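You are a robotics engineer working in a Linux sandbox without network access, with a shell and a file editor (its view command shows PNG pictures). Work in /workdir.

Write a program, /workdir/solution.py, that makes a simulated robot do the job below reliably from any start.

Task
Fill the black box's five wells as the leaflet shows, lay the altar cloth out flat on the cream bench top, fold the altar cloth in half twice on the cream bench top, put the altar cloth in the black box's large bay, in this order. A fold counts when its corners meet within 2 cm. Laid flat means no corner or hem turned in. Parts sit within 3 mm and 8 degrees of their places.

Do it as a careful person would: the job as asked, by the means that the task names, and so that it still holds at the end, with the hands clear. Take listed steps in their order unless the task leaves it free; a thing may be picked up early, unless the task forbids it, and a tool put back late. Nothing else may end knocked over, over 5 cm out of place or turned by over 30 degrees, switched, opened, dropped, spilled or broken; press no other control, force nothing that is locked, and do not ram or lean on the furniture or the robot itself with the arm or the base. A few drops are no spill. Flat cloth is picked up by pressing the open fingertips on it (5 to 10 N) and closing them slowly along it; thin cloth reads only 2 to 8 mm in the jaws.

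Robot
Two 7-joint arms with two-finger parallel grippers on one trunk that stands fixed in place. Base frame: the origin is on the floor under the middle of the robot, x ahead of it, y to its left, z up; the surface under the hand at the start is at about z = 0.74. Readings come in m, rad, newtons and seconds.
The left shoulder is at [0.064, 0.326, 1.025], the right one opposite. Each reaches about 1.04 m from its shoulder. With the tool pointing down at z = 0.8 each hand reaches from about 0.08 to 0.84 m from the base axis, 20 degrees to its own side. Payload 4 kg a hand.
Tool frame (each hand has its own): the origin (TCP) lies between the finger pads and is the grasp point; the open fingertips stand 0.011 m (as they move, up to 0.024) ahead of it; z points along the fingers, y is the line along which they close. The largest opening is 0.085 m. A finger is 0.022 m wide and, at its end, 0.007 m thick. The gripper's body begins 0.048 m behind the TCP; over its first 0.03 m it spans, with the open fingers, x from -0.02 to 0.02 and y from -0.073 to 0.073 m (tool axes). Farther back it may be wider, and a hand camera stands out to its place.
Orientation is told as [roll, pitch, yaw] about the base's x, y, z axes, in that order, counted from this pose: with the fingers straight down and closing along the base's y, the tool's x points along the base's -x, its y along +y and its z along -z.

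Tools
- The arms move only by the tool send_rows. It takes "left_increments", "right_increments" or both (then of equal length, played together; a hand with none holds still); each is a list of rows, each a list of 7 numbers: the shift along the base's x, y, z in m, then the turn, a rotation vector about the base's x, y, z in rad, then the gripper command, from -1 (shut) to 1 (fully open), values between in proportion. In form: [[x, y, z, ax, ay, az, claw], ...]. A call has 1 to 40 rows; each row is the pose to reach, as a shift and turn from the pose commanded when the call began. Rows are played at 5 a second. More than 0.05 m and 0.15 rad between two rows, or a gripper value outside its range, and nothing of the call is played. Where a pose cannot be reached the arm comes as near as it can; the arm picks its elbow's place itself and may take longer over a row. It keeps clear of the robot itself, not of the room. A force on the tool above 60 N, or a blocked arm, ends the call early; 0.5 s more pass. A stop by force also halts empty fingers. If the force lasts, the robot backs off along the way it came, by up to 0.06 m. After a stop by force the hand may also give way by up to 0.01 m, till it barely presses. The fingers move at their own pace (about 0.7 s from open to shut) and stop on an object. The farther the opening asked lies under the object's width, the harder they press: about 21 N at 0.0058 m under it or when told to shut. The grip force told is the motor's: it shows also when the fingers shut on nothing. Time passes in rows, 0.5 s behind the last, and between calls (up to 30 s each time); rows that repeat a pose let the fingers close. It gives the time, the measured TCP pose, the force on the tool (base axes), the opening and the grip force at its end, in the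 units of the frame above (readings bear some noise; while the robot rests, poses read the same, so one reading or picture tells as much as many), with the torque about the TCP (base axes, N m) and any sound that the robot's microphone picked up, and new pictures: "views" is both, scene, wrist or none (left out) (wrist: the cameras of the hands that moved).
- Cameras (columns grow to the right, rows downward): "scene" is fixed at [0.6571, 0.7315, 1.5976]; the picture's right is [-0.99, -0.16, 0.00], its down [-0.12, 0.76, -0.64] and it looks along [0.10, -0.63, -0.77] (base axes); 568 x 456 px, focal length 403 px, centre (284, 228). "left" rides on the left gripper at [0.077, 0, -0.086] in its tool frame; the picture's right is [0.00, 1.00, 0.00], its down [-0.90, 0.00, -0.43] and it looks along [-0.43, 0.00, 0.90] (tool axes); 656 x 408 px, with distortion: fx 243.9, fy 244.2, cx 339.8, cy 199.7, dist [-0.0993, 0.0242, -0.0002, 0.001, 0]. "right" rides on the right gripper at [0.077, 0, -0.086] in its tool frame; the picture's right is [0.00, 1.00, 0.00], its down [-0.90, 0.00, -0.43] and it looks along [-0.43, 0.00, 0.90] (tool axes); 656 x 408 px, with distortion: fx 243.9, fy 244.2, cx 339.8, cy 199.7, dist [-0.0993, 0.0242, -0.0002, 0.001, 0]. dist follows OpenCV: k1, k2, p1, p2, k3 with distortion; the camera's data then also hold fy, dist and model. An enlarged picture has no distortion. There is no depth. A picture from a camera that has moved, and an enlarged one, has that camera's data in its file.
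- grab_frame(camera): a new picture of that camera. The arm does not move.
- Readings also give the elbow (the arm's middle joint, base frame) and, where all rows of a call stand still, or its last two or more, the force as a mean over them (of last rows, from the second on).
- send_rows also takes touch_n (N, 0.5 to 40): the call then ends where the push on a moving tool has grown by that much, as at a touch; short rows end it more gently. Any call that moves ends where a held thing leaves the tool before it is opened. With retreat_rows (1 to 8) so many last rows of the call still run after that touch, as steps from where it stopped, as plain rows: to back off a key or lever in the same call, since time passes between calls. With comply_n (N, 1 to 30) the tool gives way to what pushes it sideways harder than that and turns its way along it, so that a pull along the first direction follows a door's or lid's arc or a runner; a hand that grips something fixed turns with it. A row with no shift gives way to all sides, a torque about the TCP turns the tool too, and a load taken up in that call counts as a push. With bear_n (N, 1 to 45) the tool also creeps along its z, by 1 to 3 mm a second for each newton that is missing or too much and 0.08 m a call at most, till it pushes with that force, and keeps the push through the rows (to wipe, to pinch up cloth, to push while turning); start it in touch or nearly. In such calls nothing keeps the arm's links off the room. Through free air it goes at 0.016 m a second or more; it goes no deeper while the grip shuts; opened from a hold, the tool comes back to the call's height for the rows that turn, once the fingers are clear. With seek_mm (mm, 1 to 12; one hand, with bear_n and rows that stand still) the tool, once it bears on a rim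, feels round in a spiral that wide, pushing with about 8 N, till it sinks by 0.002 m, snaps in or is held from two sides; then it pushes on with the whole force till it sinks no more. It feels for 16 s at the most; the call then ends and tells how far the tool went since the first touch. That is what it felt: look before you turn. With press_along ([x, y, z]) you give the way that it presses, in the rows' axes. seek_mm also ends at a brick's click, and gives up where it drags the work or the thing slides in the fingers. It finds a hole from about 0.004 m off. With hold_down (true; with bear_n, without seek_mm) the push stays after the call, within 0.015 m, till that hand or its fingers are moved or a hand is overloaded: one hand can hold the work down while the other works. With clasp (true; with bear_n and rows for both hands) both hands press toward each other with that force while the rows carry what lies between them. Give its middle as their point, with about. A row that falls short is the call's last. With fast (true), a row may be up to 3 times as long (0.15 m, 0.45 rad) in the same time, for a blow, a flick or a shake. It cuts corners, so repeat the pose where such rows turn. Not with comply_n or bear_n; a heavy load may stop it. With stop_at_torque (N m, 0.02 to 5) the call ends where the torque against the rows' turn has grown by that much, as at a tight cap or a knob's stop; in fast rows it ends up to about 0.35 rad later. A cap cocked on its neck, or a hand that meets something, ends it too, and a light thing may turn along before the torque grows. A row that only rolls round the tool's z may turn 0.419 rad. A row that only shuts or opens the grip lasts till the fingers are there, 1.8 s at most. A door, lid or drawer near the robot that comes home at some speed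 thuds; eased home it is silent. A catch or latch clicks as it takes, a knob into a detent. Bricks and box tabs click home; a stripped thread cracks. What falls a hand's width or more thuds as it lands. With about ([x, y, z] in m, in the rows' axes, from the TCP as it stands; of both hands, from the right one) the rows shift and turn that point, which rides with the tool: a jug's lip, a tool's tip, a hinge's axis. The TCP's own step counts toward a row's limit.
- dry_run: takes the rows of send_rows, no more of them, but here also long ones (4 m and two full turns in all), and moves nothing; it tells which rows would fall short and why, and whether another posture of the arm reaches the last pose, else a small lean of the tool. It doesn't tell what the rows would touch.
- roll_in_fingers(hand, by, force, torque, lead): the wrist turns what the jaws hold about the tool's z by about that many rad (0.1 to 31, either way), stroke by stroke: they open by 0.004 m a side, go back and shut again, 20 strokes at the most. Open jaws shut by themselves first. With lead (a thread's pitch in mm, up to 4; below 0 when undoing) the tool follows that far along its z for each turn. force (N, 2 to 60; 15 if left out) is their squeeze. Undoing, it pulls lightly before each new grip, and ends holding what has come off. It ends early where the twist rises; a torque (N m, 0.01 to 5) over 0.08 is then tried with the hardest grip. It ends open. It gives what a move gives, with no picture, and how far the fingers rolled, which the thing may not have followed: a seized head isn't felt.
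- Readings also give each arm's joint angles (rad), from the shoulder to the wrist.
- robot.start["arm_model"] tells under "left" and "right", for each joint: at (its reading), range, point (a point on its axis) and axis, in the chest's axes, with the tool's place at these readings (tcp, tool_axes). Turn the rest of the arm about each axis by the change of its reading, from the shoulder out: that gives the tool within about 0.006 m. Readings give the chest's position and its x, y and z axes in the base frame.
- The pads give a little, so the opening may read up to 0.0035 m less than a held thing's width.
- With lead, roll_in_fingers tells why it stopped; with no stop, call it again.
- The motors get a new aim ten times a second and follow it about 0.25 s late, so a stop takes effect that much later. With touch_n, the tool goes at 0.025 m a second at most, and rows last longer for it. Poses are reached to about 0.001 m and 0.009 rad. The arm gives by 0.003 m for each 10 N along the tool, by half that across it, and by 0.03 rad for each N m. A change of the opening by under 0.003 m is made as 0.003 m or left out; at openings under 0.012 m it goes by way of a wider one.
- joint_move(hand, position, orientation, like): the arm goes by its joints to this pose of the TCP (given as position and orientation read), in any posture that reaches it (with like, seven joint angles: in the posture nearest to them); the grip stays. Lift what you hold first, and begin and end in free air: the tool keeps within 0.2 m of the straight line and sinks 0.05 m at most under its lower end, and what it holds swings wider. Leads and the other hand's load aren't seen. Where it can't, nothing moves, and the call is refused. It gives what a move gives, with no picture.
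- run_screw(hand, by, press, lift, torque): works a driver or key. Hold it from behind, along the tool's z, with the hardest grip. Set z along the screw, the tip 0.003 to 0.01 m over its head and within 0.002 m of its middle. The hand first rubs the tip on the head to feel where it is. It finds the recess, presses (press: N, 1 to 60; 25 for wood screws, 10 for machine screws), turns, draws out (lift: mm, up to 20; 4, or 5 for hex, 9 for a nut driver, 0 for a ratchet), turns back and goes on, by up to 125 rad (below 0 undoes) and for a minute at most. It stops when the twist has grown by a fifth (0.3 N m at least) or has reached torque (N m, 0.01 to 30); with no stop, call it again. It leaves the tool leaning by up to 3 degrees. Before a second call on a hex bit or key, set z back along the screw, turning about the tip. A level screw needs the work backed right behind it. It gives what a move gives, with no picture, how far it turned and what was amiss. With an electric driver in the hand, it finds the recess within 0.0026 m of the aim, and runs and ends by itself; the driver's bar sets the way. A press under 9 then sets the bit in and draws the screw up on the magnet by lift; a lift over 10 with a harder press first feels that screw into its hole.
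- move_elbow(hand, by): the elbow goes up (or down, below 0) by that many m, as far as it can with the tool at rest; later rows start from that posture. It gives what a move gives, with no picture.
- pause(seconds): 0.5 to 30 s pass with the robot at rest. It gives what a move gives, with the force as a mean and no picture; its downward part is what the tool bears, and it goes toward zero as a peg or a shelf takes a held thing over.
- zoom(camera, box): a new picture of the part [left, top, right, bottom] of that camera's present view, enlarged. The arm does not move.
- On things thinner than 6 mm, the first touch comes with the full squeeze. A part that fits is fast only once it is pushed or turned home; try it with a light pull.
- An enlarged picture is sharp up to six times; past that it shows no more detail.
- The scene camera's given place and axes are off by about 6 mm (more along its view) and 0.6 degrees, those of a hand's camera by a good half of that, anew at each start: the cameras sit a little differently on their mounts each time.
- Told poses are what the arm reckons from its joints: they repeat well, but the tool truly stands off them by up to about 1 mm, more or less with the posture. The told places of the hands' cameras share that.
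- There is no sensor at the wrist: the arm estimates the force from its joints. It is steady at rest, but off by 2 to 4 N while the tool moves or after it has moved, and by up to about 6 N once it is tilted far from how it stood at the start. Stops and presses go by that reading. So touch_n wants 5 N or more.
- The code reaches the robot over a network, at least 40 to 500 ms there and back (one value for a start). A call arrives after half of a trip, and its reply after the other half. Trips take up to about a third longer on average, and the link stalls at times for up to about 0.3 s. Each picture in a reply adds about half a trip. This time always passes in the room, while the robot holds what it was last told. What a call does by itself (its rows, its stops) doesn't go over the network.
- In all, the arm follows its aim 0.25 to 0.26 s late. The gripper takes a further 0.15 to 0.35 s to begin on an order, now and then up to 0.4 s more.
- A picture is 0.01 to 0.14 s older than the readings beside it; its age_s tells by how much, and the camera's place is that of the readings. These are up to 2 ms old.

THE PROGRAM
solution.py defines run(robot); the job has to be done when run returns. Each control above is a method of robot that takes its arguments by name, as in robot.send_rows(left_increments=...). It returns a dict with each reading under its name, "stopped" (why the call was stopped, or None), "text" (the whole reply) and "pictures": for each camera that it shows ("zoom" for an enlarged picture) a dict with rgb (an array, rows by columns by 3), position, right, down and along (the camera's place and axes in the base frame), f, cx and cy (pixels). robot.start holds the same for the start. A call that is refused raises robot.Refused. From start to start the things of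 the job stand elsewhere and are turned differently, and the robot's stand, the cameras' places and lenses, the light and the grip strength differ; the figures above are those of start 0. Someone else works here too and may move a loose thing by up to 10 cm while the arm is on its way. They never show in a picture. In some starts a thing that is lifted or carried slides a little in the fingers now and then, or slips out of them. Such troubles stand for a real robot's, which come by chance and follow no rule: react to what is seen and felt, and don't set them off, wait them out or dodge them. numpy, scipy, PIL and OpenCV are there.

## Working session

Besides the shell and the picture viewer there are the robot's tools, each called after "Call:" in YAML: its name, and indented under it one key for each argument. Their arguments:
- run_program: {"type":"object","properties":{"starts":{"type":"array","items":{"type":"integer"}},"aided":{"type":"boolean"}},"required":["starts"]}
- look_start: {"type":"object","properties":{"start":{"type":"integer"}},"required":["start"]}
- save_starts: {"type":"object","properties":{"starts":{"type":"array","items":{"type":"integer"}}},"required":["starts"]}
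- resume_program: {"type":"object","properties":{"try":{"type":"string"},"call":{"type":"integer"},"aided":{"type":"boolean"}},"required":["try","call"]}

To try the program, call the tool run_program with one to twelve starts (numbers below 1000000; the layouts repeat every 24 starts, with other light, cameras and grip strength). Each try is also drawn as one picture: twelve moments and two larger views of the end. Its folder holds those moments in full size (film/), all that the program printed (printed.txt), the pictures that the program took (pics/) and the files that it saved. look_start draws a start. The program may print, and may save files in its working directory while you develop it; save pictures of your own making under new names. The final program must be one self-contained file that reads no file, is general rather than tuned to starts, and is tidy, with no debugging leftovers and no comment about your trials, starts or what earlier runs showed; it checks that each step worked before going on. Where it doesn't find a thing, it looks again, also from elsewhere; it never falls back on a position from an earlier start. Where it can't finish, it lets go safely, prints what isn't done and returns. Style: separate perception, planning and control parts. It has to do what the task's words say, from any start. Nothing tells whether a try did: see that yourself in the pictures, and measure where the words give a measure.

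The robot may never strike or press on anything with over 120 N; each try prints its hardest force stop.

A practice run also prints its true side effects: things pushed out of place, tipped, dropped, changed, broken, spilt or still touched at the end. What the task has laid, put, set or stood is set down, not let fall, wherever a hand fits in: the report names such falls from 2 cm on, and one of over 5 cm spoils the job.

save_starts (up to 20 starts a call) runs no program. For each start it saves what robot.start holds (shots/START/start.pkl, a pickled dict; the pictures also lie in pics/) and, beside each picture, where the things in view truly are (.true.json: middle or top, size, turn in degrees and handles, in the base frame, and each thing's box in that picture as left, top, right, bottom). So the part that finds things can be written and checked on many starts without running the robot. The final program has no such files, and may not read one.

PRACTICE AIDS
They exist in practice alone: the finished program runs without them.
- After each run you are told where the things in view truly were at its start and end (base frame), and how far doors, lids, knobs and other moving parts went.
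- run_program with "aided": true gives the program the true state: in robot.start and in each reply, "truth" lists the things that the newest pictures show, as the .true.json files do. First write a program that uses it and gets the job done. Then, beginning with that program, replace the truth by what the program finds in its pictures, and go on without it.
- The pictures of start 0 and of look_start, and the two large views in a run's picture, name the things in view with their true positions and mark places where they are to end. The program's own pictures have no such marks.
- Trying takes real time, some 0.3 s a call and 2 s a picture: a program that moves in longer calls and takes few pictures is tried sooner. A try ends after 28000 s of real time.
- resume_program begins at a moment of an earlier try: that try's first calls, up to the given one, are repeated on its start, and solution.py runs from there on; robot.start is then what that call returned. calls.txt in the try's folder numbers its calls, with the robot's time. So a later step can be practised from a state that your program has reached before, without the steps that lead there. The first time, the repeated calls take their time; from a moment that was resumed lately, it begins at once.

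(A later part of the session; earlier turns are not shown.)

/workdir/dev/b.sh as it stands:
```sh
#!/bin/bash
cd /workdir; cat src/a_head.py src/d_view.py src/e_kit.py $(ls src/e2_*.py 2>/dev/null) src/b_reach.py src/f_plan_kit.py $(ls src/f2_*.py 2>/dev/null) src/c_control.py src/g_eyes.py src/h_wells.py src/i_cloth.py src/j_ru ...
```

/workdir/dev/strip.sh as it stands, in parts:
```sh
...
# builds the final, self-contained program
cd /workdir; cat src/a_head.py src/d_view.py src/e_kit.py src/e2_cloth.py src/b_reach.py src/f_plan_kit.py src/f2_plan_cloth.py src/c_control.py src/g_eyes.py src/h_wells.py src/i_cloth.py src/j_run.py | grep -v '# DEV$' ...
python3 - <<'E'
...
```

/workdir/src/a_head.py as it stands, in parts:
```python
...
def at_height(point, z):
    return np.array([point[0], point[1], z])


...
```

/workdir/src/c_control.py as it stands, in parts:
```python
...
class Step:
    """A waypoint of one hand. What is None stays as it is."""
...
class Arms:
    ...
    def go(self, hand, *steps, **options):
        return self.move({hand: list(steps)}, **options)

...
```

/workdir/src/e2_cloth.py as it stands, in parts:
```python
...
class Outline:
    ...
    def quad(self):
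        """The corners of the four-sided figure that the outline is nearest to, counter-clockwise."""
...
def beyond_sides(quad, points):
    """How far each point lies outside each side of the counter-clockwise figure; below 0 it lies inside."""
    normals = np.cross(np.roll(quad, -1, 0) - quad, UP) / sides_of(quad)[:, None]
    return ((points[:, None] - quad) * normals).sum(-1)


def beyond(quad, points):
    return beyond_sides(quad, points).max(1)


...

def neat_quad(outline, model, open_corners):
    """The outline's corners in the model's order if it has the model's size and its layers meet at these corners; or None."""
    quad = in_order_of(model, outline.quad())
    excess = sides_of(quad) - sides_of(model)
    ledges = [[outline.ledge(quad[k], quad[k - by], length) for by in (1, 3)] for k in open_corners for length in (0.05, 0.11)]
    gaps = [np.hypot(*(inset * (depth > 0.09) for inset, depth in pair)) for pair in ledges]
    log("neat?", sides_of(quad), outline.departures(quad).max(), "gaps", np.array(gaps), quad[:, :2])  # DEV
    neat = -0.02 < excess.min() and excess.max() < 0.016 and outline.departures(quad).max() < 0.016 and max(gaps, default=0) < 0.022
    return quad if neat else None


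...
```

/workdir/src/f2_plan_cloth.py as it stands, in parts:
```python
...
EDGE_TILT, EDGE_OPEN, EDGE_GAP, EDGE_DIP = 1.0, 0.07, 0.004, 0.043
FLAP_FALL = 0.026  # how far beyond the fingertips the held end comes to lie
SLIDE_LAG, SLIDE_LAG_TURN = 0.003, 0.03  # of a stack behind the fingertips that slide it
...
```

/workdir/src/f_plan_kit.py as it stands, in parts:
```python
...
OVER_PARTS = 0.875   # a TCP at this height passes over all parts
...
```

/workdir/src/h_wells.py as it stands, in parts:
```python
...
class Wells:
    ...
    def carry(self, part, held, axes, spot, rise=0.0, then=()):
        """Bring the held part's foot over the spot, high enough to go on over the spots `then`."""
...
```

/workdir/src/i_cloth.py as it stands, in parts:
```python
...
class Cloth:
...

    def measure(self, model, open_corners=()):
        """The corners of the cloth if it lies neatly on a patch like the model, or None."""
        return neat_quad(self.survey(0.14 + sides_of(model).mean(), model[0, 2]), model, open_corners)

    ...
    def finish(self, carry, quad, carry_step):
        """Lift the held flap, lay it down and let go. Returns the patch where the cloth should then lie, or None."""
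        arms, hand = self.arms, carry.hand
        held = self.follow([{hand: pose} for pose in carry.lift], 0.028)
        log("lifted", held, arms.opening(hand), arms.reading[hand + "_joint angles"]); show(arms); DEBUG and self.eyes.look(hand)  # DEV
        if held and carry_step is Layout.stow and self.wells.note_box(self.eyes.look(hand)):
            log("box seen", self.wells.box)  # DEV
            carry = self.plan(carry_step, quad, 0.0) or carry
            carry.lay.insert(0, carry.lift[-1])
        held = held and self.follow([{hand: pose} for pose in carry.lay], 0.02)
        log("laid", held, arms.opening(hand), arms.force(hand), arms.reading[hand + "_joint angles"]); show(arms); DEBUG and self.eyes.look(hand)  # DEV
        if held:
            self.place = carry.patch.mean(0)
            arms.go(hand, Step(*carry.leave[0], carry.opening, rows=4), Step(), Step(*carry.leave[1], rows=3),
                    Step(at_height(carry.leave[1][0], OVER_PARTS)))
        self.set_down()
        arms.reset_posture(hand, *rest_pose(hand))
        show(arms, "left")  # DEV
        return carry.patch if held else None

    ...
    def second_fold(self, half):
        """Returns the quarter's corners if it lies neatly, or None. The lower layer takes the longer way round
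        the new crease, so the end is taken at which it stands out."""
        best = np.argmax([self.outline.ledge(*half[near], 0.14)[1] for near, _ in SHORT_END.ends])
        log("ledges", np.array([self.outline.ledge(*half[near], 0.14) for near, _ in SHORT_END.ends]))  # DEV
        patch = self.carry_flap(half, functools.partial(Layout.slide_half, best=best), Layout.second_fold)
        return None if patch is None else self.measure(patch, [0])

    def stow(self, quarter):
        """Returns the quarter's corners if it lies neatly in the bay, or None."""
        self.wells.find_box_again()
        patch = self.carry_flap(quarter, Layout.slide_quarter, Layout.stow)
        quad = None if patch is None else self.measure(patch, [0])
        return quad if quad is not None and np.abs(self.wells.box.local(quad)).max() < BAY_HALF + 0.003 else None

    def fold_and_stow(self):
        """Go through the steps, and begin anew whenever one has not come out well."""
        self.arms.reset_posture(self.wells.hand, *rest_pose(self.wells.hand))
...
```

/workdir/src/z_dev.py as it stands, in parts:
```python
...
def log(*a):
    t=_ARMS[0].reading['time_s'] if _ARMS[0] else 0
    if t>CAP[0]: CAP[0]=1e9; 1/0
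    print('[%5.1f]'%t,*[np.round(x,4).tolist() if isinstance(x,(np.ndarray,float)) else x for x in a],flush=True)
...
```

```bash
cd /workdir && grep -n -E "neat|AGAIN|box seen" -A3 runs/086_start1/printed.txt | cut -c1-260 | tail -40; grep -n "BAY_HALF" src/*.py | head -3; cat dev/o.sh; cat src/z_dev.py
```

```text
51:[248.0] neat? [0.3125, 0.158, 0.3163, 0.1537] 0.0041 gaps [0.0, 0.0, 0.0, 0.0] [[0.5604, 0.2157], [0.5561, -0.0967], [0.714, -0.1009], [0.714, 0.2153]]
52-[248.0] ledges [[0.003, 0.0544], [0.003, 0.0265]]
53-[248.0] carry second_fold None [[0.0208, 0.2174], [0.0175, -0.095], [0.1755, -0.0988], [0.1745, 0.2175]]
54-[263.2] slid left [0.0018, -0.0002, -0.007] [2.1, -0.9, 5.5]
--
67:[302.9] neat? [0.156, 0.159, 0.1526, 0.159] 0.0041 gaps [0.0063, 0.0063] [[0.8476, 0.1322], [0.692, 0.1425], [0.6847, -0.0164], [0.837, -0.0265]]
68-[306.8] carry stow None [[0.3084, 0.1348], [0.1526, 0.1446], [0.1459, -0.0143], [0.2981, -0.0239]]
69-[322.6] slid left [0.0009, -0.0, -0.006] [3.2, -2.8, 4.6]
70-[324.0] slid open 0.28 top 0.767 (502 56 0) (508 47 -7) (506 46 -6) (496 60 -6) 13 12 9 2 18 17
--
78:[345.7] box seen Frame(origin=array([ 0.77694243, -0.26168353,  0.745     ]), yaw=np.float64(-1.6297585175278766))
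79-[350.9] laid True 0.0047 [2.1, 0.6, 2.1] [-0.396, 1.115, -0.785, 1.19, 0.658, 0.85, 1.953]
80-[350.9]  open 0.24 top 0.806 (725 -297 62) (732 -306 55) (732 -306 57) (720 -296 66) 13 12 6 2 19 18
81-[359.8] left open 0.27 top 0.769 (699 -327 10) (705 -337 8) (704 -335 9) (690 -329 8) 12 9 9 2 17 15
--
83:[362.4] neat? [0.1698, 0.1641, 0.1698, 0.1641] 0.0074 gaps [0.011, 0.0101] [[0.6865, -0.3372], [0.8561, -0.3456], [0.8642, -0.1817], [0.6946, -0.1733]]
84:[362.4] AGAIN after 3
85-[365.7] survey open 0.27 top 0.769 (699 -327 10) (705 -337 8) (704 -335 9) (690 -329 8) 12 9 9 2 17 15
86-[365.7] flat? False 0.28 dep 0.007 
87-[384.2] eased [0.0022]
src/e_kit.py:46:BOX_HALF, BOX_END, BAY_HALF, WELL_ROW = 0.107, 0.159, 0.102, 0.131
src/e_kit.py:147:    return EMBLEM_Z if box.local(point)[0] < BAY_HALF else BOX_TOP
src/f2_plan_cloth.py:209:                or np.abs(self.box.local(point)).max() < BAY_HALF - 0.055)
#!/bin/bash
# o.sh RUN [from-line]: print the log
cd /workdir; f=$([ -d runs/$1 ] && echo runs/$1 || ls -d runs/$1* | tail -1); sed 's/np.float64//g; s/array//g' $f/printed.txt | tail -n +${2:-1} | cut -c1-${3:-260}
import time as _time, pickle as _pickle
_T0=_time.time(); _ARMS=[None]; CAP=[1e9]
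def log(*a):
    t=_ARMS[0].reading['time_s'] if _ARMS[0] else 0
    if t>CAP[0]: CAP[0]=1e9; 1/0
    print('[%5.1f]'%t,*[np.round(x,4).tolist() if isinstance(x,(np.ndarray,float)) else x for x in a],flush=True)
def tr(A,name='altar cloth'):
    return {t['name']:t for t in A.reading.get('truth',[])}.get(name)
def show(A,tag=''):
    t=tr(A)
    if not t: log(tag,'no cloth truth'); return
    c=np.array(t['own_corners']); g=[(i,j,np.linalg.norm(c[i]-c[j])) for i in range(4) for j in range(i+1,4)]
    log(tag,'open',t['lies_open'],'top',t['top_z'],' '.join('(%.0f %.0f %.0f)'%tuple(1000*(p-[0,0,0.74])) for p in c),' '.join('%.0f'%(1000*d) for i,j,d in g)); return c
def tell(A,part,pose=None,facing=0):
    t=tr(A,part.name)
    if not t: return ''
    if pose is None: return 'TRUE %s tilt %s yaw %s z %s'%(t['centre'],t.get('tilt'),t['yaw'],t['foot_top_z'])
    return 'TRUE d %s dz %.4f tilt %s'%(Frame(pose.foot,facing).local(np.array(t['centre'])).round(4).tolist(),t['foot_top_z'][0]-pose.foot[2],t.get('tilt'))
def boot(robot):
    r=robot.pause(seconds=0.5); g=lambda h:1.0 if r[h+'_opening']>0.08 else -1.0 if r[h+'_opening']<0.01 else r[h+'_opening']/0.0425-1
    robot.start=robot.send_rows(left_increments=[[0,0,0,0,0,0,g('left')]],right_increments=[[0,0,0,0,0,0,g('right')]],views='wrist')
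    A=Arms(robot); _ARMS[0]=A; E=Eyes(robot,A); t=tr(A,'cream bench top'); yaw=wrap(np.radians(t['yaw']),PI)
    top=np.array(t.get('top',t.get('centre'))); return A,E,Frame(heading(yaw)*(top@heading(yaw)-0.36),yaw)
DEBUG=False; STOP=0
def boot2(robot,lead=None):
    A,E,bench=boot(robot); W=Wells(A,E,bench); W.seated=set(PARTS); W.prepare()
    return A,E,W,Cloth(A,E,W)
MOUNTS={(0.701,-0.386):[-0.002, -0.005, -0.0021, -0.0074, 0.0006, 0.0051],(0.75,-0.252):[0.0022, 0.0006, 0.0022, 0.0016, -0.0012, -0.0021],(0.387,-0.71):[0.0012, 0.0003, 0.0062, 0.0046, -0.0007, 0.0026],(0.712,-0.288):[0.0014, -0.001, 0.0042, -0.0014, 0.0027, 0.0001],(0.767,-0.223):[0.0012, -0.007, -0.0011, 0.0017, -0.0012, -0.0046],(0.77,-0.38):[0.0026, -0.0038, -0.0004, 0.002, -0.0033, -0.0024],(0.735,-0.328):[0.0013, -0.0021, 0.0021, -0.0013, 0.0015, -0.0004],(0.76,-0.366):[-0.0001, -0.0035, -0.0022, -0.0052, 0.0018, 0.0039],(0.75,-0.336):[-0.001, 0.0022, 0.001, 0.0015, 0.0031, 0.002]}
def boot3(robot):
    A,E,bench=boot(robot); W=Wells(A,E,bench); W.seated=set(PARTS)
    T={t['name']:t for t in robot.grab_frame(camera='scene')['truth']}; bx=T['altar kit box']; by=np.radians(bx['yaw'])
    W.box=Frame(at_height(np.array(bx['centre'])-0.026*heading(by),0.745),by)
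    E.mount['right']=np.array(MOUNTS[min(MOUNTS,key=lambda k:span(k,bx['centre']))])
    C=Cloth(A,E,W); C.place=np.array(T['altar cloth']['centre']); return A,E,W,C
```

```bash
cd /workdir && for d in runs/07[5-9]* runs/08*; do awk -v d=$(basename $d) '/ open [01]\./{last=$0} /neat\?/{n=split(last,a,") "); print d, a[n], "|", $0}' $d/printed.txt | sed 's/\[\[.*//' | cut -c1-190; done
```

```text
076_start14 315 324 10 9 307 316 | [221.2] neat? [0.3165, 0.1579, 0.3183, 0.1556] 0.005 gaps [0.0, 0.0] 
076_start14 12 8 10 19 6 17 | [275.4] neat? [0.1576, 0.1554, 0.1619, 0.1583] 0.0041 gaps [0.0133] 
076_start14 17 4 9 20 9 12 | [328.6] neat? [0.1624, 0.1624, 0.1624, 0.1624] 0.0072 gaps [0.0188] 
076_start6 317 321 10 5 308 312 | [235.4] neat? [0.3125, 0.1593, 0.3214, 0.1536] 0.0055 gaps [0.0, 0.006] 
076_start6 7 9 3 4 8 11 | [282.4] neat? [0.1604, 0.1616, 0.1554, 0.1555] 0.0031 gaps [0.0081] 
076_start6 11 13 4 5 9 12 | [337.7] neat? [0.1612, 0.1641, 0.1612, 0.1641] 0.0069 gaps [0.0138] 
080_start16 40 317 309 314 311 41 | [280.2] neat? [0.3042, 0.1545, 0.3167, 0.1529] 0.0078 gaps [0.003, 0.0] 
080_start16 40 26 12 36 40 20 | [329.6] neat? [0.1562, 0.154, 0.1542, 0.1586] 0.0032 gaps [0.0115] 
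080_start16 26 22 13 38 32 12 | [392.9] neat? [0.1602, 0.1629, 0.1602, 0.1629] 0.0071 gaps [0.0179] 
081_start22 316 323 11 9 306 313 | [215.3] neat? [0.3124, 0.159, 0.3192, 0.1547] 0.0046 gaps [0.0, 0.0, 0.0, 0.004] 
081_start22 4 9 3 7 7 12 | [267.0] neat? [0.1578, 0.1637, 0.1539, 0.156] 0.004 gaps [0.0079, 0.0071] 
081_start22 12 15 5 5 10 15 | [320.2] neat? [0.1629, 0.1638, 0.1629, 0.1638] 0.0073 gaps [0.0182, 0.0163] 
084_start16 308 425 312 306 449 311 | [377.9] neat? [0.3108, 0.3114, 0.3143, 0.3123] 0.0057 gaps [] 
084_start16 308 425 312 306 449 311 | [388.7] neat? [0.311, 0.3124, 0.315, 0.3125] 0.0059 gaps [] 
084_start16 308 425 312 306 449 311 | [400.2] neat? [0.3106, 0.312, 0.3144, 0.312] 0.0055 gaps [] 
085_start16 25 332 318 312 298 16 | [255.8] neat? [0.3268, 0.1465, 0.3296, 0.1278] 0.0147 gaps [0.0, 0.0, 0.0025, 0.0] 
086_start1 316 318 5 4 314 316 | [248.0] neat? [0.3125, 0.158, 0.3163, 0.1537] 0.0041 gaps [0.0, 0.0, 0.0, 0.0] 
086_start1 11 10 9 1 17 17 | [302.9] neat? [0.156, 0.159, 0.1526, 0.159] 0.0041 gaps [0.0063, 0.0063] 
086_start1 12 9 9 2 17 15 | [362.4] neat? [0.1698, 0.1641, 0.1698, 0.1641] 0.0074 gaps [0.011, 0.0101] 
086_start11 315 314 4 4 315 314 | [209.9] neat? [0.3147, 0.1587, 0.3154, 0.1584] 0.0025 gaps [0.0, 0.0, 0.0, 0.0] 
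086_start11 7 8 8 4 13 15 | [256.1] neat? [0.1566, 0.1594, 0.1547, 0.155] 0.0037 gaps [0.0058, 0.0035] 
086_start11 6 3 9 4 7 9 | [312.3] neat? [0.1646, 0.1606, 0.1646, 0.1606] 0.0075 gaps [0.004, 0.0098] 
086_start19 316 316 4 2 314 314 | [223.6] neat? [0.314, 0.1574, 0.3148, 0.1559] 0.0025 gaps [0.0, 0.0, 0.0, 0.0] 
086_start19 15 15 9 2 22 23 | [269.7] neat? [0.1595, 0.1596, 0.1558, 0.1548] 0.0038 gaps [0.0025, 0.0039] 
086_start19 8 10 9 4 15 18 | [324.8] neat? [0.1686, 0.1662, 0.1686, 0.1662] 0.0099 gaps [0.0113, 0.0084] awk: fatal: cannot open file `runs/077_start16/printed.txt' for reading: No such file or directory
```

```bash
cd /workdir && cp -r src tmp/src_bak_2100 && python3 - <<'E'
import re
def sub(f,a,b):
    s=open(f).read(); assert s.count(a)==1,(f,a,s.count(a)); open(f,'w').write(s.replace(a,b))
sub('src/f2_plan_cloth.py','FLAP_FALL = 0.026','FLAP_FALL = 0.035')
sub('src/i_cloth.py','''            arms.go(hand, Step(*carry.leave[0], carry.opening, rows=4), Step(), Step(*carry.leave[1], rows=3),
                    Step(at_height(carry.leave[1][0], OVER_PARTS)))''','''            arms.go(hand, Step(), Step(opening=0.014), Step(rows=3), Step(*carry.leave[0], carry.opening, rows=4), Step(),
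                    Step(*carry.leave[1], rows=3), Step(at_height(carry.leave[1][0], OVER_PARTS)))''')
sub('src/e2_cloth.py','''def neat_quad(outline, model, open_corners):
    """The outline's corners in the model's order if it has the model's size and its layers meet at these corners; or None."""''','''def neat_quad(outline, model, open_corners, play):
    """The outline's corners in the model's order, if its layers meet at these corners and it is at most
    this much larger than the model; or None."""''')
sub('src/e2_cloth.py','excess.max() < 0.016 and','excess.max() < play and')
sub('src/i_cloth.py','''    def measure(self, model, open_corners=()):''','''    def measure(self, model, open_corners=(), play=0.014):''')
sub('src/i_cloth.py','''model[0, 2]), model, open_corners)''','''model[0, 2]), model, open_corners, play)''')
sub('src/i_cloth.py','''        return None if patch is None else self.measure(patch, [0])

''','''        quad = None if patch is None else self.measure(patch, [0])
        log("beyond", quad is not None and beyond_sides(patch, quad[:1]))  # DEV
        return quad if quad is not None and beyond(patch, quad[:1])[0] < 0.022 else None

''')
sub('src/i_cloth.py','''        quad = None if patch is None else self.measure(patch, [0])
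        return quad if quad is not None and np.abs''','''        quad = None if patch is None else self.measure(patch, [0], 0.026)
        return quad if quad is not None and np.abs''')
E
cat dev/cap.py; echo; sed -i 's/400/520/' dev/cap.py; dev/b.sh cap; python3 -c "import solution"; cat src/c_control.py
```

```text
CAP[0]=400



# ======================================================================================
# Control: the arms
# ======================================================================================


@dataclass
class Step:
    """A waypoint of one hand. What is None stays as it is."""
    at: object = None
    axes: object = None
    opening: object = None
    rows: int = 1


class Arms:
    """Moves the hands through absolute poses and keeps the latest readings."""

    def __init__(self, robot):
        self.robot = robot
        self.reading = robot.start
        self.asked = {hand: FULL_OPEN if self.opening(hand) > 0.08 else 0.0 if self.opening(hand) < 0.01
                      else self.opening(hand) for hand in HANDS}

    def place(self, hand):
        return np.array(self.reading[hand + "_position"], float)

    def axes(self, hand):
        return Rotation.from_euler("xyz", self.reading[hand + "_orientation"]).as_matrix() @ TOOL_DOWN

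    def opening(self, hand):
        return self.reading[hand + "_opening"]

    def force(self, hand):
        return np.array(self.reading[hand + "_contact_force"], float)

    def poses(self, paths, speed=0.048, spin=0.14):
        """One pose for each row and hand. The hands pass their waypoints together, and each
        wrist turns the way that stays clear of its last joint's end."""
        now, poses = {}, {hand: [] for hand in paths}
        for hand in paths:
            swing, facing = swing_and_facing(self.axes(hand))
            now[hand] = np.r_[self.place(hand), swing, free_facing(hand, self.place(hand), self.axes(hand), facing),
                              self.asked[hand]]
        for steps in itertools.zip_longest(*paths.values(), fillvalue=Step()):
            goal, count = {}, 1
            for hand, step in zip(paths, steps):
                new = now[hand].copy()
                if step.at is not None:
                    new[:3] = step.at
                if step.axes is not None:
                    new[3:6], facing = swing_and_facing(step.axes)
                    new[6] = free_facing(hand, new[:3], step.axes, facing)
                if step.opening is not None:
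                    new[7] = step.opening
                change = new - now[hand]
                angle = np.linalg.norm(change[3:6] + UP * change[6]) * (1 + 0.4 * np.linalg.norm(new[3:6]))
                count = max(count, step.rows, int(np.ceil(np.linalg.norm(change[:3]) / speed - 1e-6)),
                            int(np.ceil(angle / spin - 1e-6)))
                goal[hand] = new
            for hand in paths:
                for state in np.linspace(now[hand], goal[hand], count + 1)[1:]:
                    poses[hand].append((state[:3], turn(state[3:6]) @ tool(state[6]), state[7]))
            now = goal
        return poses

    @staticmethod
    def _rows(poses, place, axes):
        return [[*map(float, at - place), *map(float, Rotation.from_matrix(to @ axes.T).as_rotvec()),
                 float(np.clip(2 * opening / FULL_OPEN - 1, -1, 1))] for at, to, opening in poses]

    def move(self, paths, speed=0.048, spin=0.14, **options):
        """Play the waypoints {hand: [Step]}. True if nothing stopped the call or fell short."""
        poses = self.poses(paths, speed, spin)
        base = {hand: (self.place(hand), self.axes(hand)) for hand in paths}
        total = len(next(iter(poses.values())))
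        for first in range(0, total, 40):
            part = {hand: poses[hand][first:first + 40] for hand in paths}
            rows = {hand + "_increments": self._rows(part[hand], *base[hand]) for hand in paths}
            self.reading = self.robot.send_rows(**rows, **options)
            if self.reading["stopped"] or "out of reach" in self.reading["text"]:
                "changed by as much" in (self.reading["stopped"] or "") or log("stop", self.reading["stopped"], [l for l in self.reading["text"].split("\n") if "reach" in l])  # DEV
                return False
            for hand in paths:
                base[hand], self.asked[hand] = part[hand][-1][:2], part[hand][-1][2]
        return True

    def could(self, paths):
        """Whether the robot reckons that it could play these waypoints, with its arms clear of each other."""
        poses = self.poses(paths)
        rows = {hand + "_increments": self._rows(poses[hand][:40], self.place(hand), self.axes(hand)) for hand in paths}
        return "fall short" not in self.robot.dry_run(**rows)["text"]

    def go(self, hand, *steps, **options):
        return self.move({hand: list(steps)}, **options)

    def travel(self, hand, at, axes, height, opening=None):
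        """Go to the pose by way of this height, or higher where either end lies higher."""
        here, steps = self.place(hand), []
        if here[2] < height - 0.005:
            steps.append(Step(at_height(here, height)))
        steps.append(Step(at_height(at, max(at[2], height)), axes, opening))
        if at[2] < height:
            steps.append(Step(at))
        return self.go(hand, *steps)

    def settle(self, hand, at, axes):
        """Take out what is left between the measured pose and the wanted one."""
        for _ in range(2):
            slant = np.linalg.norm(Rotation.from_matrix(axes @ self.axes(hand).T).as_rotvec())
            if np.linalg.norm(self.place(hand) - at) > 0.0004 or slant > 0.006:
                self.go(hand, Step(at, axes))

    def reset_posture(self, hand, at, axes):
        """Go by the joints into the elbow-up posture with the wrist mid-range."""
        angles = Rotation.from_matrix(axes @ TOOL_DOWN).as_euler("xyz")
        self.reading = self.robot.joint_move(hand=hand, position=list(map(float, at)),
                                             orientation=list(map(float, angles)), like=easy_posture(hand, at))

    def wait(self, seconds):
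        self.reading = self.robot.pause(seconds=seconds)
```

Call:
run_program:
  starts: [0,2,3,4,5,7,8,9,10,12,13,15]
  aided: true

```text
start 0: the program ran to its end; ended at 355 s after 183 calls; force stops 0; side effects: none; picture: runs/088_start0/film.png
truly, at the start (base frame, m): altar kit box middle [0.764, -0.326, 0.757], turned -80.0 degrees; votive candle middle [0.598, -0.157, 0.769], turned -80.0 degrees; moon oil bottle middle [0.567, -0.052, 0.779], turned -102.0 degrees; rose salt jar middle [0.571, -0.429, 0.771], turned -62.0 degrees; jade point middle [0.527, -0.104, 0.776], turned -60.0 degrees; incense tube middle [0.57, -0.297, 0.772], turned -113.0 degrees; altar cloth middle [0.677, 0.399, 0.761], its own corners [[0.578, 0.473, 0.742], [0.596, 0.325, 0.741], [0.648, 0.278, 0.741], [0.799, 0.43, 0.741]], 33% lying open; cream bench top top [0.85, 0.1, 0.74], turned 180.0 degrees; black box's large bay top [0.76, -0.301, 0.744], turned -170.0 degrees
truly, at the end (base frame, m): altar kit box middle [0.766, -0.328, 0.757], turned -80.0 degrees; votive candle middle [0.865, -0.416, 0.781], turned -79.0 degrees; moon oil bottle middle [0.824, -0.424, 0.791], turned -132.0 degrees; rose salt jar middle [0.784, -0.431, 0.783], turned -62.0 degrees; jade point middle [0.743, -0.439, 0.788], turned -50.0 degrees; incense tube middle [0.705, -0.446, 0.784], turned -113.0 degrees; altar cloth middle [0.757, -0.302, 0.747], its own corners [[0.703, -0.393, 0.745], [0.706, -0.381, 0.75], [0.709, -0.392, 0.748], [0.703, -0.393, 0.747]], 27% lying open; cream bench top top [0.85, 0.1, 0.74], turned 180.0 degrees; black box's large bay top [0.762, -0.302, 0.744], turned -170.0 degrees
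8, -0.684, 1.285, 0.822, 1.038, 0.471]
[280.4]  open 0.31 top 0.895 (777 -78 1) (566 -39 127) (578 -62 136) (779 -80 2) 249 241 3 27 250 242
[283.1] laid True 0.0027 [-0.4, 1.7, -0.4] [0.319, 1.239, -0.628, 0.738, 0.81, 1.114, 0.761]
[283.1]  open 0.27 top 0.783 (777 -79 1) (748 -67 43) (762 -72 38) (779 -80 2) 52 41 2 16 53 41
[291.6] left open 0.27 top 0.758 (777 -79 1) (773 -77 6) (780 -76 4) (779 -80 3) 7 5 3 7 7 4
[294.5] survey open 0.27 top 0.758 (777 -79 1) (773 -77 6) (780 -76 4) (779 -80 3) 7 5 3 7 7 4
[294.5] neat? [0.1559, 0.1516, 0.1589, 0.1601] 0.0034 gaps [0.0039, 0.0039] [[0.7795, -0.08], [0.7761, 0.0758], [0.6246, 0.0782], [0.6194, -0.0807]]
[294.5] beyond [[0.0005, -0.1561, -0.1596, -0.0022]]
[298.0] carry stow None [[0.2907, -0.0795], [0.2872, 0.0763], [0.1357, 0.0786], [0.1306, -0.0802]]
[313.3] slid right [0.0019, 0.0005, -0.0051] [2.4, 0.1, 6.6]
[314.4] slid open 0.27 top 0.758 (451 -4 -7) (455 -2 0) (450 -7 -3) (448 -4 -7) 8 5 3 8 10 5
[317.0] survey open 0.27 top 0.758 (451 -4 -7) (455 -2 0) (450 -7 -3) (448 -4 -7) 8 5 3 8 10 5
[317.0] fit [0.5569, -0.0022, -0.0063] [0.001, 0.0028, 0.0033]
[317.0] carry stow right [[-0.0436, -0.0032], [0.0694, -0.1106], [0.1778, -0.0046], [0.0687, 0.1109]]
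[327.3] flap right 0.0056 [2.1, 1.1, 4.7] [1.21, 1.035, 0.059, 2.122, 1.979, 0.97, -1.613]
[327.3]  open 0.27 top 0.77 (453 -4 25) (453 1 30) (451 -7 30) (450 -4 29) 7 6 5 8 6 3
[333.6] lifted True 0.0044 [-0.239, 1.079, -0.951, 0.534, 0.506, 1.405, 2.353]
[333.6]  open 0.13 top 1.013 (791 -259 268) (787 -253 270) (793 -260 272) (790 -260 273) 7 5 5 9 8 3
[333.6] box seen Frame(origin=array([ 0.76143263, -0.30295586,  0.745     ]), yaw=np.float64(-1.3892710670800832))
[338.0] laid True 0.0048 [-0.8, 2.1, 1.4] [-0.504, 1.175, -0.864, 1.105, 0.632, 0.965, 2.33]
[338.0]  open 0.24 top 0.802 (725 -357 57) (721 -350 58) (728 -357 61) (725 -357 62) 8 5 5 10 9 3
[348.9] left open 0.27 top 0.762 (703 -393 5) (706 -381 10) (709 -392 8) (703 -393 7) 13 7 2 12 13 6
[351.7] survey open 0.27 top 0.762 (703 -393 5) (706 -381 10) (709 -392 8) (703 -393 7) 13 7 2 12 13 6
[351.7] neat? [0.164, 0.1599, 0.164, 0.1599] 0.0061 gaps [0.0147, 0.0043] [[0.6991, -0.3962], [0.8586, -0.3578], [0.8211, -0.2023], [0.6617, -0.2407]]
[351.7] check ['jade point', 'votive candle', 'moon oil bottle', 'incense tube', 'rose salt jar']
The job is done.
[355.3] end open 0.27 top 0.762 (703 -393 5) (706 -381 10) (709 -392 8) (703 -393 7) 13 7 2 12 13 6
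[355.3] cpu 8.6631 real 782.1999

start 2: the program ran to its end; ended at 312 s after 159 calls; force stops 0; side effects: none; picture: runs/088_start2/film.png
truly, at the start (base frame, m): altar kit box middle [0.755, -0.391, 0.757], turned -94.0 degrees; votive candle middle [0.599, -0.431, 0.769], turned -86.0 degrees; moon oil bottle middle [0.596, -0.214, 0.779], turned -100.0 degrees; rose salt jar middle [0.687, -0.594, 0.771], turned -80.0 degrees; jade point middle [0.576, -0.368, 0.776], turned -62.0 degrees; incense tube middle [0.633, -0.563, 0.772], turned -98.0 degrees; altar cloth middle [0.727, 0.249, 0.761], its own corners [[0.628, 0.323, 0.742], [0.646, 0.175, 0.741], [0.698, 0.128, 0.741], [0.849, 0.28, 0.741]], 33% lying open; cream bench top top [0.9, -0.05, 0.74], turned 180.0 degrees; black box's large bay top [0.757, -0.365, 0.744], turned 176.0 degrees
truly, at the end (base frame, m): altar kit box middle [0.755, -0.391, 0.757], turned -94.0 degrees; votive candle middle [0.829, -0.501, 0.781], turned -126.0 degrees; moon oil bottle middle [0.787, -0.499, 0.791], turned -101.0 degrees; rose salt jar middle [0.746, -0.495, 0.783], turned -59.0 degrees; jade point middle [0.705, -0.492, 0.788], turned -64.0 degrees; incense tube middle [0.666, -0.49, 0.784], turned -98.0 degrees; altar cloth middle [0.752, -0.364, 0.748], its own corners [[0.677, -0.439, 0.745], [0.685, -0.426, 0.751], [0.685, -0.434, 0.749], [0.677, -0.441, 0.746]], 27% lying open; cream bench top top [0.9, -0.05, 0.74], turned 180.0 degrees; black box's large bay top [0.757, -0.365, 0.744], turned 176.0 degrees
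 0.0025 [0.321, 0.93, -0.585, 1.051, 0.73, 1.094, 0.634]
[239.9]  open 0.3 top 0.894 (830 -77 1) (626 -10 115) (624 -36 126) (833 -80 2) 243 244 4 28 246 247
[242.4] laid True 0.0025 [1.7, -1.1, -0.2] [0.365, 1.265, -0.49, 0.668, 0.789, 0.99, 0.757]
[242.4]  open 0.27 top 0.781 (830 -77 1) (802 -66 40) (805 -72 38) (833 -80 2) 49 45 4 7 51 46
[251.2] left open 0.26 top 0.756 (830 -77 1) (823 -74 6) (828 -73 4) (833 -80 3) 9 5 5 5 12 9
[254.2] survey open 0.26 top 0.756 (830 -77 1) (823 -74 6) (828 -73 4) (833 -80 3) 9 5 5 5 12 9
[254.2] neat? [0.1563, 0.1522, 0.1616, 0.1594] 0.0029 gaps [0.005, 0.0039] [[0.8312, -0.0782], [0.8291, 0.0781], [0.6769, 0.08], [0.6719, -0.0815]]
[254.2] beyond [[-0.0025, -0.1552, -0.1575, -0.0011]]
[257.1] carry stow None [[0.2904, -0.0781], [0.2883, 0.0781], [0.136, 0.0801], [0.131, -0.0814]]
[272.1] slid right [0.0004, -0.0011, -0.0048] [0.8, 1.3, 5.1]
[273.6] slid open 0.27 top 0.756 (501 1 -6) (508 4 2) (505 1 -1) (498 1 -5) 11 6 3 5 13 8
[276.4] survey open 0.27 top 0.756 (501 1 -6) (508 4 2) (505 1 -1) (498 1 -5) 11 6 3 5 13 8
[276.4] fit [0.6077, 0.0001, -0.0314] [0.0008, 0.002, 0.0035]
[276.4] carry stow right [[-0.044, 0.0014], [0.066, -0.1097], [0.177, -0.0055], [0.0686, 0.1143]]
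[286.5] flap right 0.0048 [2.9, -1.5, 5.3] [0.997, 1.042, -0.082, 2.007, 2.0, 1.038, -1.438]
[286.5]  open 0.27 top 0.771 (505 3 27) (508 7 30) (507 2 29) (501 3 31) 6 3 6 5 8 6
[292.3] lifted True 0.0045 [-0.353, 1.044, -0.939, 0.634, 0.539, 1.316, 2.161]
[292.3]  open 0.12 top 1.011 (796 -330 266) (795 -323 265) (798 -328 266) (795 -331 271) 7 3 5 6 10 7
[292.3] box seen Frame(origin=array([ 0.75731349, -0.3653412 ,  0.745     ]), yaw=np.float64(-1.6448191142672621))
[296.7] laid True 0.0045 [2.2, 0.2, 1.6] [-0.6, 1.117, -0.831, 1.234, 0.658, 0.852, 2.1]
[296.7]  open 0.24 top 0.804 (709 -408 59) (708 -402 58) (710 -406 58) (708 -408 64) 6 2 5 4 8 7
[306.8] left open 0.27 top 0.762 (677 -439 5) (685 -426 11) (685 -434 9) (677 -441 6) 16 10 2 8 18 11
[308.9] survey open 0.27 top 0.762 (677 -439 5) (685 -426 11) (685 -434 9) (677 -441 6) 16 10 2 8 18 11
[308.9] neat? [0.1646, 0.16, 0.1646, 0.16] 0.0071 gaps [0.0114, 0.0067] [[0.6724, -0.4423], [0.837, -0.4439], [0.8385, -0.2839], [0.674, -0.2823]]
[308.9] check ['rose salt jar', 'moon oil bottle', 'incense tube', 'votive candle', 'jade point']
The job is done.
[312.2] end open 0.27 top 0.762 (677 -439 5) (685 -426 11) (685 -434 9) (677 -441 6) 16 10 2 8 18 11
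[312.2] cpu 8.8692 real 698.8708

start 3: the program crashed; ended at 520 s after 215 calls; force stops 0; side effects: none; picture: runs/088_start3/film.png
truly, at the start (base frame, m): altar kit box middle [0.769, -0.378, 0.757], turned -93.0 degrees; votive candle middle [0.592, -0.322, 0.769], turned -90.0 degrees; moon oil bottle middle [0.654, -0.118, 0.779], turned -130.0 degrees; rose salt jar middle [0.582, -0.438, 0.771], turned -107.0 degrees; jade point middle [0.616, -0.261, 0.776], turned -88.0 degrees; incense tube middle [0.617, -0.381, 0.772], turned -115.0 degrees; altar cloth middle [0.727, 0.349, 0.761], its own corners [[0.628, 0.423, 0.742], [0.646, 0.276, 0.741], [0.698, 0.228, 0.741], [0.849, 0.38, 0.741]], 33% lying open; cream bench top top [0.9, 0.05, 0.74], turned -180.0 degrees; black box's large bay top [0.77, -0.352, 0.744], turned 177.0 degrees
truly, at the end (base frame, m): altar kit box middle [0.769, -0.377, 0.757], turned -93.0 degrees; votive candle middle [0.844, -0.487, 0.781], turned -90.0 degrees; moon oil bottle middle [0.802, -0.484, 0.791], turned -127.0 degrees; rose salt jar middle [0.761, -0.482, 0.783], turned -105.0 degrees; jade point middle [0.72, -0.48, 0.788], turned -63.0 degrees; incense tube middle [0.681, -0.477, 0.784], turned -115.0 degrees; altar cloth middle [0.707, 0.002, 0.755], its own corners [[0.676, 0.07, 0.741], [0.689, 0.208, 0.755], [0.683, 0.008, 0.741], [0.678, -0.188, 0.767]], 41% lying open; cream bench top top [0.9, 0.05, 0.74], turned -180.0 degrees; black box's large bay top [0.77, -0.351, 0.744], turned 177.0 degrees
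) (654 -3 12) 200 283 113 88 111 181
[457.4] released open 0.38 top 0.78 (702 -105 6) (704 95 1) (672 170 10) (653 -3 12) 200 277 113 82 111 174
[461.4] survey open 0.38 top 0.78 (702 -105 6) (704 95 1) (672 170 10) (653 -3 12) 200 277 113 82 111 174
[461.4] flat? False 0.37 dep 0.043 (709 245 m0.9) (650 213 m0.4) (704 -105 m0.9) (809 -38 m0.3)
[478.1] eased [0.0023]
[482.7] hang open 0.1 top 1.199 (698 242 437) (632 331 204) (701 302 77) (706 256 201) 258 365 237 147 105 132
[487.8] laid open 0.3 top 0.791 (701 -175 30) (694 110 40) (713 162 4) (773 58 1) 285 338 246 66 102 120
[490.1] released open 0.31 top 0.786 (691 -180 10) (696 110 41) (713 162 4) (773 57 1) 292 343 251 66 102 121
[493.9] survey open 0.31 top 0.786 (691 -180 10) (696 110 41) (713 162 4) (773 57 1) 292 343 251 66 102 121
[493.9] flat? False 0.28 dep 0.063 (758 125 m0.8) (712 162 m0.8) (621 127 m0.9) (694 -180 m0.7)
[508.7] eased [0.0012]
[513.0] hang open 0.22 top 1.207 (768 -233 199) (695 -212 460) (790 -237 172) (614 -307 58) 272 35 222 304 421 221
[518.0] laid open 0.41 top 0.79 (677 70 1) (699 199 28) (683 8 1) (678 -191 23) 134 62 262 194 391 200
Traceback (most recent call last):
  File "solution.py", line 2291, in run
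    cloth.fold_and_stow()
    ~~~~~~~~~~~~~~~~~~~^^
  File "solution.py", line 2242, in fold_and_stow
    quad = self.lay_flat()
  File "solution.py", line 2121, in lay_flat
    self.hang_out(outline, attempt)
    ~~~~~~~~~~~~~^^^^^^^^^^^^^^^^^^
  File "solution.py", line 2091, in hang_out
    self.lay(*single, HANG)
    ~~~~~~~~^^^^^^^^^^^^^^^
  File "solution.py", line 2039, in lay
    self.release(hold.pinches)
    ~~~~~~~~~~~~^^^^^^^^^^^^^^
  File "solution.py", line 2027, in release
    show(arms, "released")  # DEV
    ~~~~^^^^^^^^^^^^^^^^^^
  File "solution.py", line 2313, in show
    log(tag,'open',t['lies_open'],'top',t['top_z'],' '.join('(%.0f %.0f %.0f)'%tuple(1000*(p-[0,0,0.74])) for p in c),' '.join('%.0f'%(1000*d) for i,j,d in g)); return c
    ~~~^^^^^^^^^^^^^^^^^^^^^^^^^^^^^^^^^^^^^^^^^^^^^^^^^^^^^^^^^^^^^^^^^^^^^^^^^^^^^^^^^^^^^^^^^^^^^^^^^^^^^^^^^^^^^^^^^^^^^^^^^^^^^^^^^^^^^^^^^^^^^^^^^^^^^^^^
  File "solution.py", line 2305, in log
    if t>CAP[0]: CAP[0]=1e9; 1/0
                             ~^~
ZeroDivisionError: division by zero

start 4: the program crashed; ended at 526 s after 214 calls; force stops 0; side effects: ak cloth is still touched; picture: runs/088_start4/film.png
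truly, at the start (base frame, m): altar kit box middle [0.754, -0.323, 0.757], turned -93.0 degrees; votive candle middle [0.581, -0.311, 0.769], turned -86.0 degrees; moon oil bottle middle [0.592, -0.182, 0.779], turned -70.0 degrees; rose salt jar middle [0.673, -0.526, 0.771], turned -83.0 degrees; jade point middle [0.59, -0.255, 0.776], turned -79.0 degrees; incense tube middle [0.59, -0.41, 0.772], turned -97.0 degrees; altar cloth middle [0.727, 0.349, 0.761], its own corners [[0.628, 0.423, 0.742], [0.646, 0.276, 0.741], [0.698, 0.228, 0.741], [0.849, 0.38, 0.741]], 33% lying open; cream bench top top [0.9, 0.05, 0.74], turned -180.0 degrees; black box's large bay top [0.756, -0.297, 0.744], turned 177.0 degrees
truly, at the end (base frame, m): altar kit box middle [0.754, -0.323, 0.757], turned -93.0 degrees; votive candle middle [0.829, -0.432, 0.781], turned -106.0 degrees; moon oil bottle middle [0.788, -0.43, 0.791], turned -60.0 degrees; rose salt jar middle [0.747, -0.427, 0.783], turned -82.0 degrees; jade point middle [0.706, -0.426, 0.788], turned -63.0 degrees; incense tube middle [0.667, -0.424, 0.784], turned -97.0 degrees; altar cloth middle [0.703, 0.067, 0.751], its own corners [[0.733, 0.043, 0.741], [0.632, 0.179, 0.745], [0.694, 0.105, 0.75], [0.699, -0.121, 0.741]], 38% lying open; cream bench top top [0.9, 0.05, 0.74], turned -180.0 degrees; black box's large bay top [0.756, -0.297, 0.744], turned 177.0 degrees; leaflet middle [1.01, -0.101, 0.873], turned -90.0 degrees
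5) 116 269 15 163 102 255
[440.3] released open 0.31 top 0.777 (711 -12 1) (730 100 15) (687 253 1) (709 2 5) 114 266 15 160 101 252
[444.6] survey open 0.31 top 0.777 (711 -12 1) (730 100 15) (687 253 1) (709 2 5) 114 266 15 160 101 252
[444.6] flat? False 0.30 dep 0.056 (720 300 m0.1) (623 25 m0.7) (712 -11 m0.8)
[459.4] eased [0.0019]
[463.7] hang open 0.15 top 1.203 (767 342 164) (665 388 395) (750 365 223) (702 314 433) 257 66 278 193 91 221
[468.9] laid open 0.33 top 0.787 (755 114 1) (700 44 21) (745 139 1) (701 -107 22) 91 27 228 107 151 251
[471.2] released open 0.33 top 0.786 (755 114 2) (698 44 22) (745 139 1) (711 -111 15) 92 27 230 108 156 253
[475.2] survey open 0.33 top 0.786 (755 114 2) (698 44 22) (745 139 1) (711 -110 15) 92 27 229 108 155 252
[475.2] flat? False 0.32 dep 0.076 (717 -117 m0.7)
[489.6] eased [0.0125]
[495.1] hang open 0.17 top 1.197 (774 352 202) (644 323 152) (710 354 197) (710 313 426) 142 64 236 86 282 233
[500.4] laid open 0.39 top 0.781 (747 32 3) (636 205 3) (694 98 10) (705 -115 11) 206 85 153 122 327 213
[502.6] released open 0.41 top 0.781 (748 32 2) (636 205 3) (694 98 8) (698 -123 2) 206 85 163 122 334 221
[506.5] survey open 0.41 top 0.781 (748 32 2) (636 205 3) (694 98 8) (699 -123 2) 206 85 163 122 334 221
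[506.5] flat? False 0.41 dep 0.097 (637 204 m0.8) (616 77 m0.3) (702 -125 m0.9)
Traceback (most recent call last):
  File "solution.py", line 2291, in run
    cloth.fold_and_stow()
    ~~~~~~~~~~~~~~~~~~~^^
  File "solution.py", line 2242, in fold_and_stow
    quad = self.lay_flat()
  File "solution.py", line 2121, in lay_flat
    self.hang_out(outline, attempt)
    ~~~~~~~~~~~~~^^^^^^^^^^^^^^^^^^
  File "solution.py", line 2090, in hang_out
    elif self.hover(single[0].pinches) and self.pinch(single[0].pinches):
                                           ~~~~~~~~~~^^^^^^^^^^^^^^^^^^^
  File "solution.py", line 2016, in pinch
    return self.ease(pinches, rise)
           ~~~~~~~~~^^^^^^^^^^^^^^^
  File "solution.py", line 2007, in ease
    log("eased", [self.arms.opening(h) for h in hands])  # DEV
    ~~~^^^^^^^^^^^^^^^^^^^^^^^^^^^^^^^^^^^^^^^^^^^^^^^^
  File "solution.py", line 2305, in log
    if t>CAP[0]: CAP[0]=1e9; 1/0
                             ~^~
ZeroDivisionError: division by zero

start 5: the program ran to its end; ended at 324 s after 159 calls; force stops 0; side effects: none; picture: runs/088_start5/film.png
truly, at the start (base frame, m): altar kit box middle [0.763, -0.372, 0.757], turned -102.0 degrees; votive candle middle [0.594, -0.269, 0.769], turned -68.0 degrees; moon oil bottle middle [0.598, -0.162, 0.779], turned -111.0 degrees; rose salt jar middle [0.58, -0.491, 0.771], turned -81.0 degrees; jade point middle [0.66, -0.161, 0.776], turned -80.0 degrees; incense tube middle [0.576, -0.41, 0.772], turned -79.0 degrees; altar cloth middle [0.727, 0.349, 0.761], its own corners [[0.628, 0.423, 0.742], [0.646, 0.276, 0.741], [0.698, 0.228, 0.741], [0.849, 0.38, 0.741]], 33% lying open; cream bench top top [0.9, 0.05, 0.74], turned -180.0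 degrees; black box's large bay top [0.768, -0.346, 0.744], turned 168.0 degrees
truly, at the end (base frame, m): altar kit box middle [0.763, -0.372, 0.757], turned -102.0 degrees; votive candle middle [0.821, -0.492, 0.781], turned -69.0 degrees; moon oil bottle middle [0.78, -0.483, 0.791], turned -111.0 degrees; rose salt jar middle [0.74, -0.474, 0.783], turned -81.0 degrees; jade point middle [0.7, -0.466, 0.788], turned -72.0 degrees; incense tube middle [0.661, -0.458, 0.784], turned -78.0 degrees; altar cloth middle [0.766, -0.344, 0.748], its own corners [[0.686, -0.396, 0.751], [0.68, -0.403, 0.749], [0.675, -0.392, 0.748], [0.688, -0.403, 0.75]], 27% lying open; cream bench top top [0.9, 0.05, 0.74], turned -180.0 degrees; black box's large bay top [0.768, -0.347, 0.744], turned 168.0 degrees
7, 1.073, 0.759, 1.101, 0.567]
[249.4]  open 0.31 top 0.892 (616 48 134) (819 91 9) (829 83 7) (625 70 130) 242 250 24 13 230 239
[251.9] laid True 0.0025 [-1.5, -0.5, -1.0] [0.347, 1.251, -0.506, 0.709, 0.824, 0.991, 0.689]
[251.9]  open 0.26 top 0.788 (796 82 48) (821 91 8) (831 83 7) (804 94 33) 48 54 21 13 30 39
[260.3] left open 0.27 top 0.766 (824 91 7) (821 92 6) (830 83 6) (816 99 6) 3 10 11 13 9 21
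[263.4] survey open 0.27 top 0.766 (824 91 7) (821 92 6) (830 83 6) (816 99 6) 3 10 11 13 9 21
[263.4] neat? [0.1554, 0.1617, 0.1584, 0.1618] 0.0069 gaps [0.0087, 0.0087] [[0.826, 0.0989], [0.6712, 0.0856], [0.6793, -0.0759], [0.8371, -0.0625]]
[263.4] beyond [[0.0065, -0.16, -0.1594, -0.0022]]
[266.4] carry stow None [[0.2878, 0.0981], [0.133, 0.085], [0.1409, -0.0765], [0.2987, -0.0633]]
[280.8] slid left [0.0029, 0.0001, -0.0054] [3.9, -1.4, 6.8]
[281.8] slid open 0.28 top 0.767 (505 11 2) (507 10 -6) (507 22 -5) (504 2 1) 8 13 9 12 11 21
[285.9] survey open 0.28 top 0.767 (505 11 2) (507 10 -6) (507 22 -5) (504 2 1) 8 13 9 12 11 21
[285.9] fit [0.6099, 0.0097, 0.0567] [0.0011, 0.0033, 0.0039]
[285.9] carry stow right [[-0.0418, 0.0022], [0.0739, -0.1015], [0.186, 0.0151], [0.0681, 0.1208]]
[296.7] flap right 0.0047 [0.8, -0.6, 6.7] [0.939, 1.04, -0.119, 2.068, 2.152, 1.08, -1.473]
[296.7]  open 0.26 top 0.769 (507 13 29) (509 11 25) (509 24 25) (507 2 29) 5 12 11 13 10 22
[302.9] lifted True 0.0043 [-0.314, 1.031, -0.902, 0.649, 0.569, 1.257, 1.998]
[302.9]  open 0.1 top 1.005 (808 -309 265) (808 -312 262) (802 -300 260) (813 -319 265) 4 12 11 14 9 23
[302.9] box seen Frame(origin=array([ 0.7671026 , -0.34722555,  0.745     ]), yaw=np.float64(-1.7714799255861282))
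[307.2] laid True 0.0043 [1.7, 0.2, 4.3] [-0.539, 1.091, -0.791, 1.265, 0.682, 0.805, 1.895]
[307.2]  open 0.24 top 0.798 (712 -375 58) (712 -378 55) (706 -366 53) (717 -384 58) 4 12 10 14 8 22
[316.9] left open 0.27 top 0.771 (686 -396 11) (680 -403 9) (675 -392 8) (688 -403 10) 9 12 7 12 8 17
[319.7] survey open 0.27 top 0.771 (686 -396 11) (680 -403 9) (675 -392 8) (688 -403 10) 9 12 7 12 8 17
[319.7] neat? [0.1634, 0.1629, 0.1634, 0.1629] 0.0064 gaps [0.0136, 0.0134] [[0.671, -0.4066], [0.8318, -0.4359], [0.861, -0.2757], [0.7002, -0.2464]]
[319.7] check ['jade point', 'moon oil bottle', 'votive candle', 'rose salt jar', 'incense tube']
The job is done.
[324.0] end open 0.27 top 0.771 (686 -396 11) (680 -403 9) (675 -392 8) (688 -403 10) 9 12 7 12 8 17
[324.0] cpu 8.0724 real 663.6756

start 7: the program crashed; ended at 524 s after 219 calls; force stops 0; side effects: ak cloth is still touched; picture: runs/088_start7/film.png
truly, at the start (base frame, m): altar kit box middle [0.761, -0.365, 0.757], turned -92.0 degrees; votive candle middle [0.606, -0.236, 0.769], turned -114.0 degrees; moon oil bottle middle [0.603, -0.174, 0.779], turned -65.0 degrees; rose salt jar middle [0.603, -0.451, 0.771], turned -118.0 degrees; jade point middle [0.657, -0.18, 0.776], turned -36.0 degrees; incense tube middle [0.592, -0.319, 0.772], turned -56.0 degrees; altar cloth middle [0.727, 0.349, 0.761], its own corners [[0.628, 0.423, 0.742], [0.646, 0.275, 0.741], [0.698, 0.228, 0.741], [0.849, 0.38, 0.741]], 33% lying open; cream bench top top [0.9, 0.05, 0.74], turned 180.0 degrees; black box's large bay top [0.762, -0.339, 0.744], turned 178.0 degrees
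truly, at the end (base frame, m): altar kit box middle [0.762, -0.365, 0.757], turned -91.0 degrees; votive candle middle [0.842, -0.471, 0.781], turned -154.0 degrees; moon oil bottle middle [0.8, -0.471, 0.791], turned -64.0 degrees; rose salt jar middle [0.758, -0.47, 0.783], turned -117.0 degrees; jade point middle [0.718, -0.47, 0.788], turned -61.0 degrees; incense tube middle [0.678, -0.469, 0.784], turned -56.0 degrees; altar cloth middle [0.723, 0.003, 0.742], its own corners [[0.567, 0.159, 0.741], [0.561, -0.157, 0.741], [0.838, -0.15, 0.741], [0.885, 0.163, 0.741]], 98% lying open; cream bench top top [0.9, 0.05, 0.74], turned 180.0 degrees; black box's large bay top [0.763, -0.339, 0.744], turned 179.0 degrees; leaflet middle [1.049, -0.061, 0.873], turned -108.0 degrees
(564 157 1) (559 -156 1) (834 -151 1) (877 158 1) 313 410 313 275 447 312
[468.6] flat? False 0.93 dep 0.006 (874 156 m0.9) (565 154 m0.9) (560 -157 m0.9) (851 -149 m0.6)
[468.6] wipe {'right': ([0.831, -0.13], [0.863, -0.137]), 'left': ([0.585, 0.134], [0.581, 0.142])}
[479.8] wiped open 0.93 top 0.759 (563 164 1) (590 -151 1) (865 -156 0) (879 156 1) 316 440 316 275 422 312
[484.0] survey open 0.93 top 0.76 (572 153 1) (591 -152 1) (864 -155 1) (881 155 1) 306 424 309 273 422 310
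[484.0] flat? False 0.89 dep 0.008 (879 152 m0.9) (574 150 m0.8) (593 -154 m0.9) (882 -154 m0.7)
[484.0] spread 0.245 {'left': ([0.598, 0.126], -0.78, np.float64(0.35)), 'right': ([0.617, -0.128], 0.81, np.float64(0.35))}
[503.6] stop stopped in row 3 (right hand): the held thing left the tool; the commanded pose is now the measured one []
[503.6] eased [0.0027, 0.0]
[506.2] released open 0.87 top 0.761 (577 154 11) (578 -143 1) (846 -158 1) (870 155 1) 297 412 293 268 417 314
[508.7] released open 0.89 top 0.76 (564 146 1) (577 -143 1) (846 -158 1) (870 154 1) 289 415 306 269 417 313
[512.2] survey open 0.89 top 0.76 (564 146 1) (577 -143 1) (846 -158 1) (870 154 1) 289 415 306 269 417 313
[512.2] flat? False 0.87 dep 0.015 (867 152 m0.9) (566 143 m0.8) (579 -144 m0.9) (863 -157 m0.7)
[512.2] wipe {'right': ([0.6, -0.125], [0.582, -0.138]), 'left': ([0.848, 0.131], [0.862, 0.143])}
Traceback (most recent call last):
  File "solution.py", line 2291, in run
    cloth.fold_and_stow()
    ~~~~~~~~~~~~~~~~~~~^^
  File "solution.py", line 2242, in fold_and_stow
    quad = self.lay_flat()
  File "solution.py", line 2119, in lay_flat
    self.wipe(wipes)
    ~~~~~~~~~^^^^^^^
  File "solution.py", line 2103, in wipe
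    show(arms, "wiped")  # DEV
    ~~~~^^^^^^^^^^^^^^^
  File "solution.py", line 2313, in show
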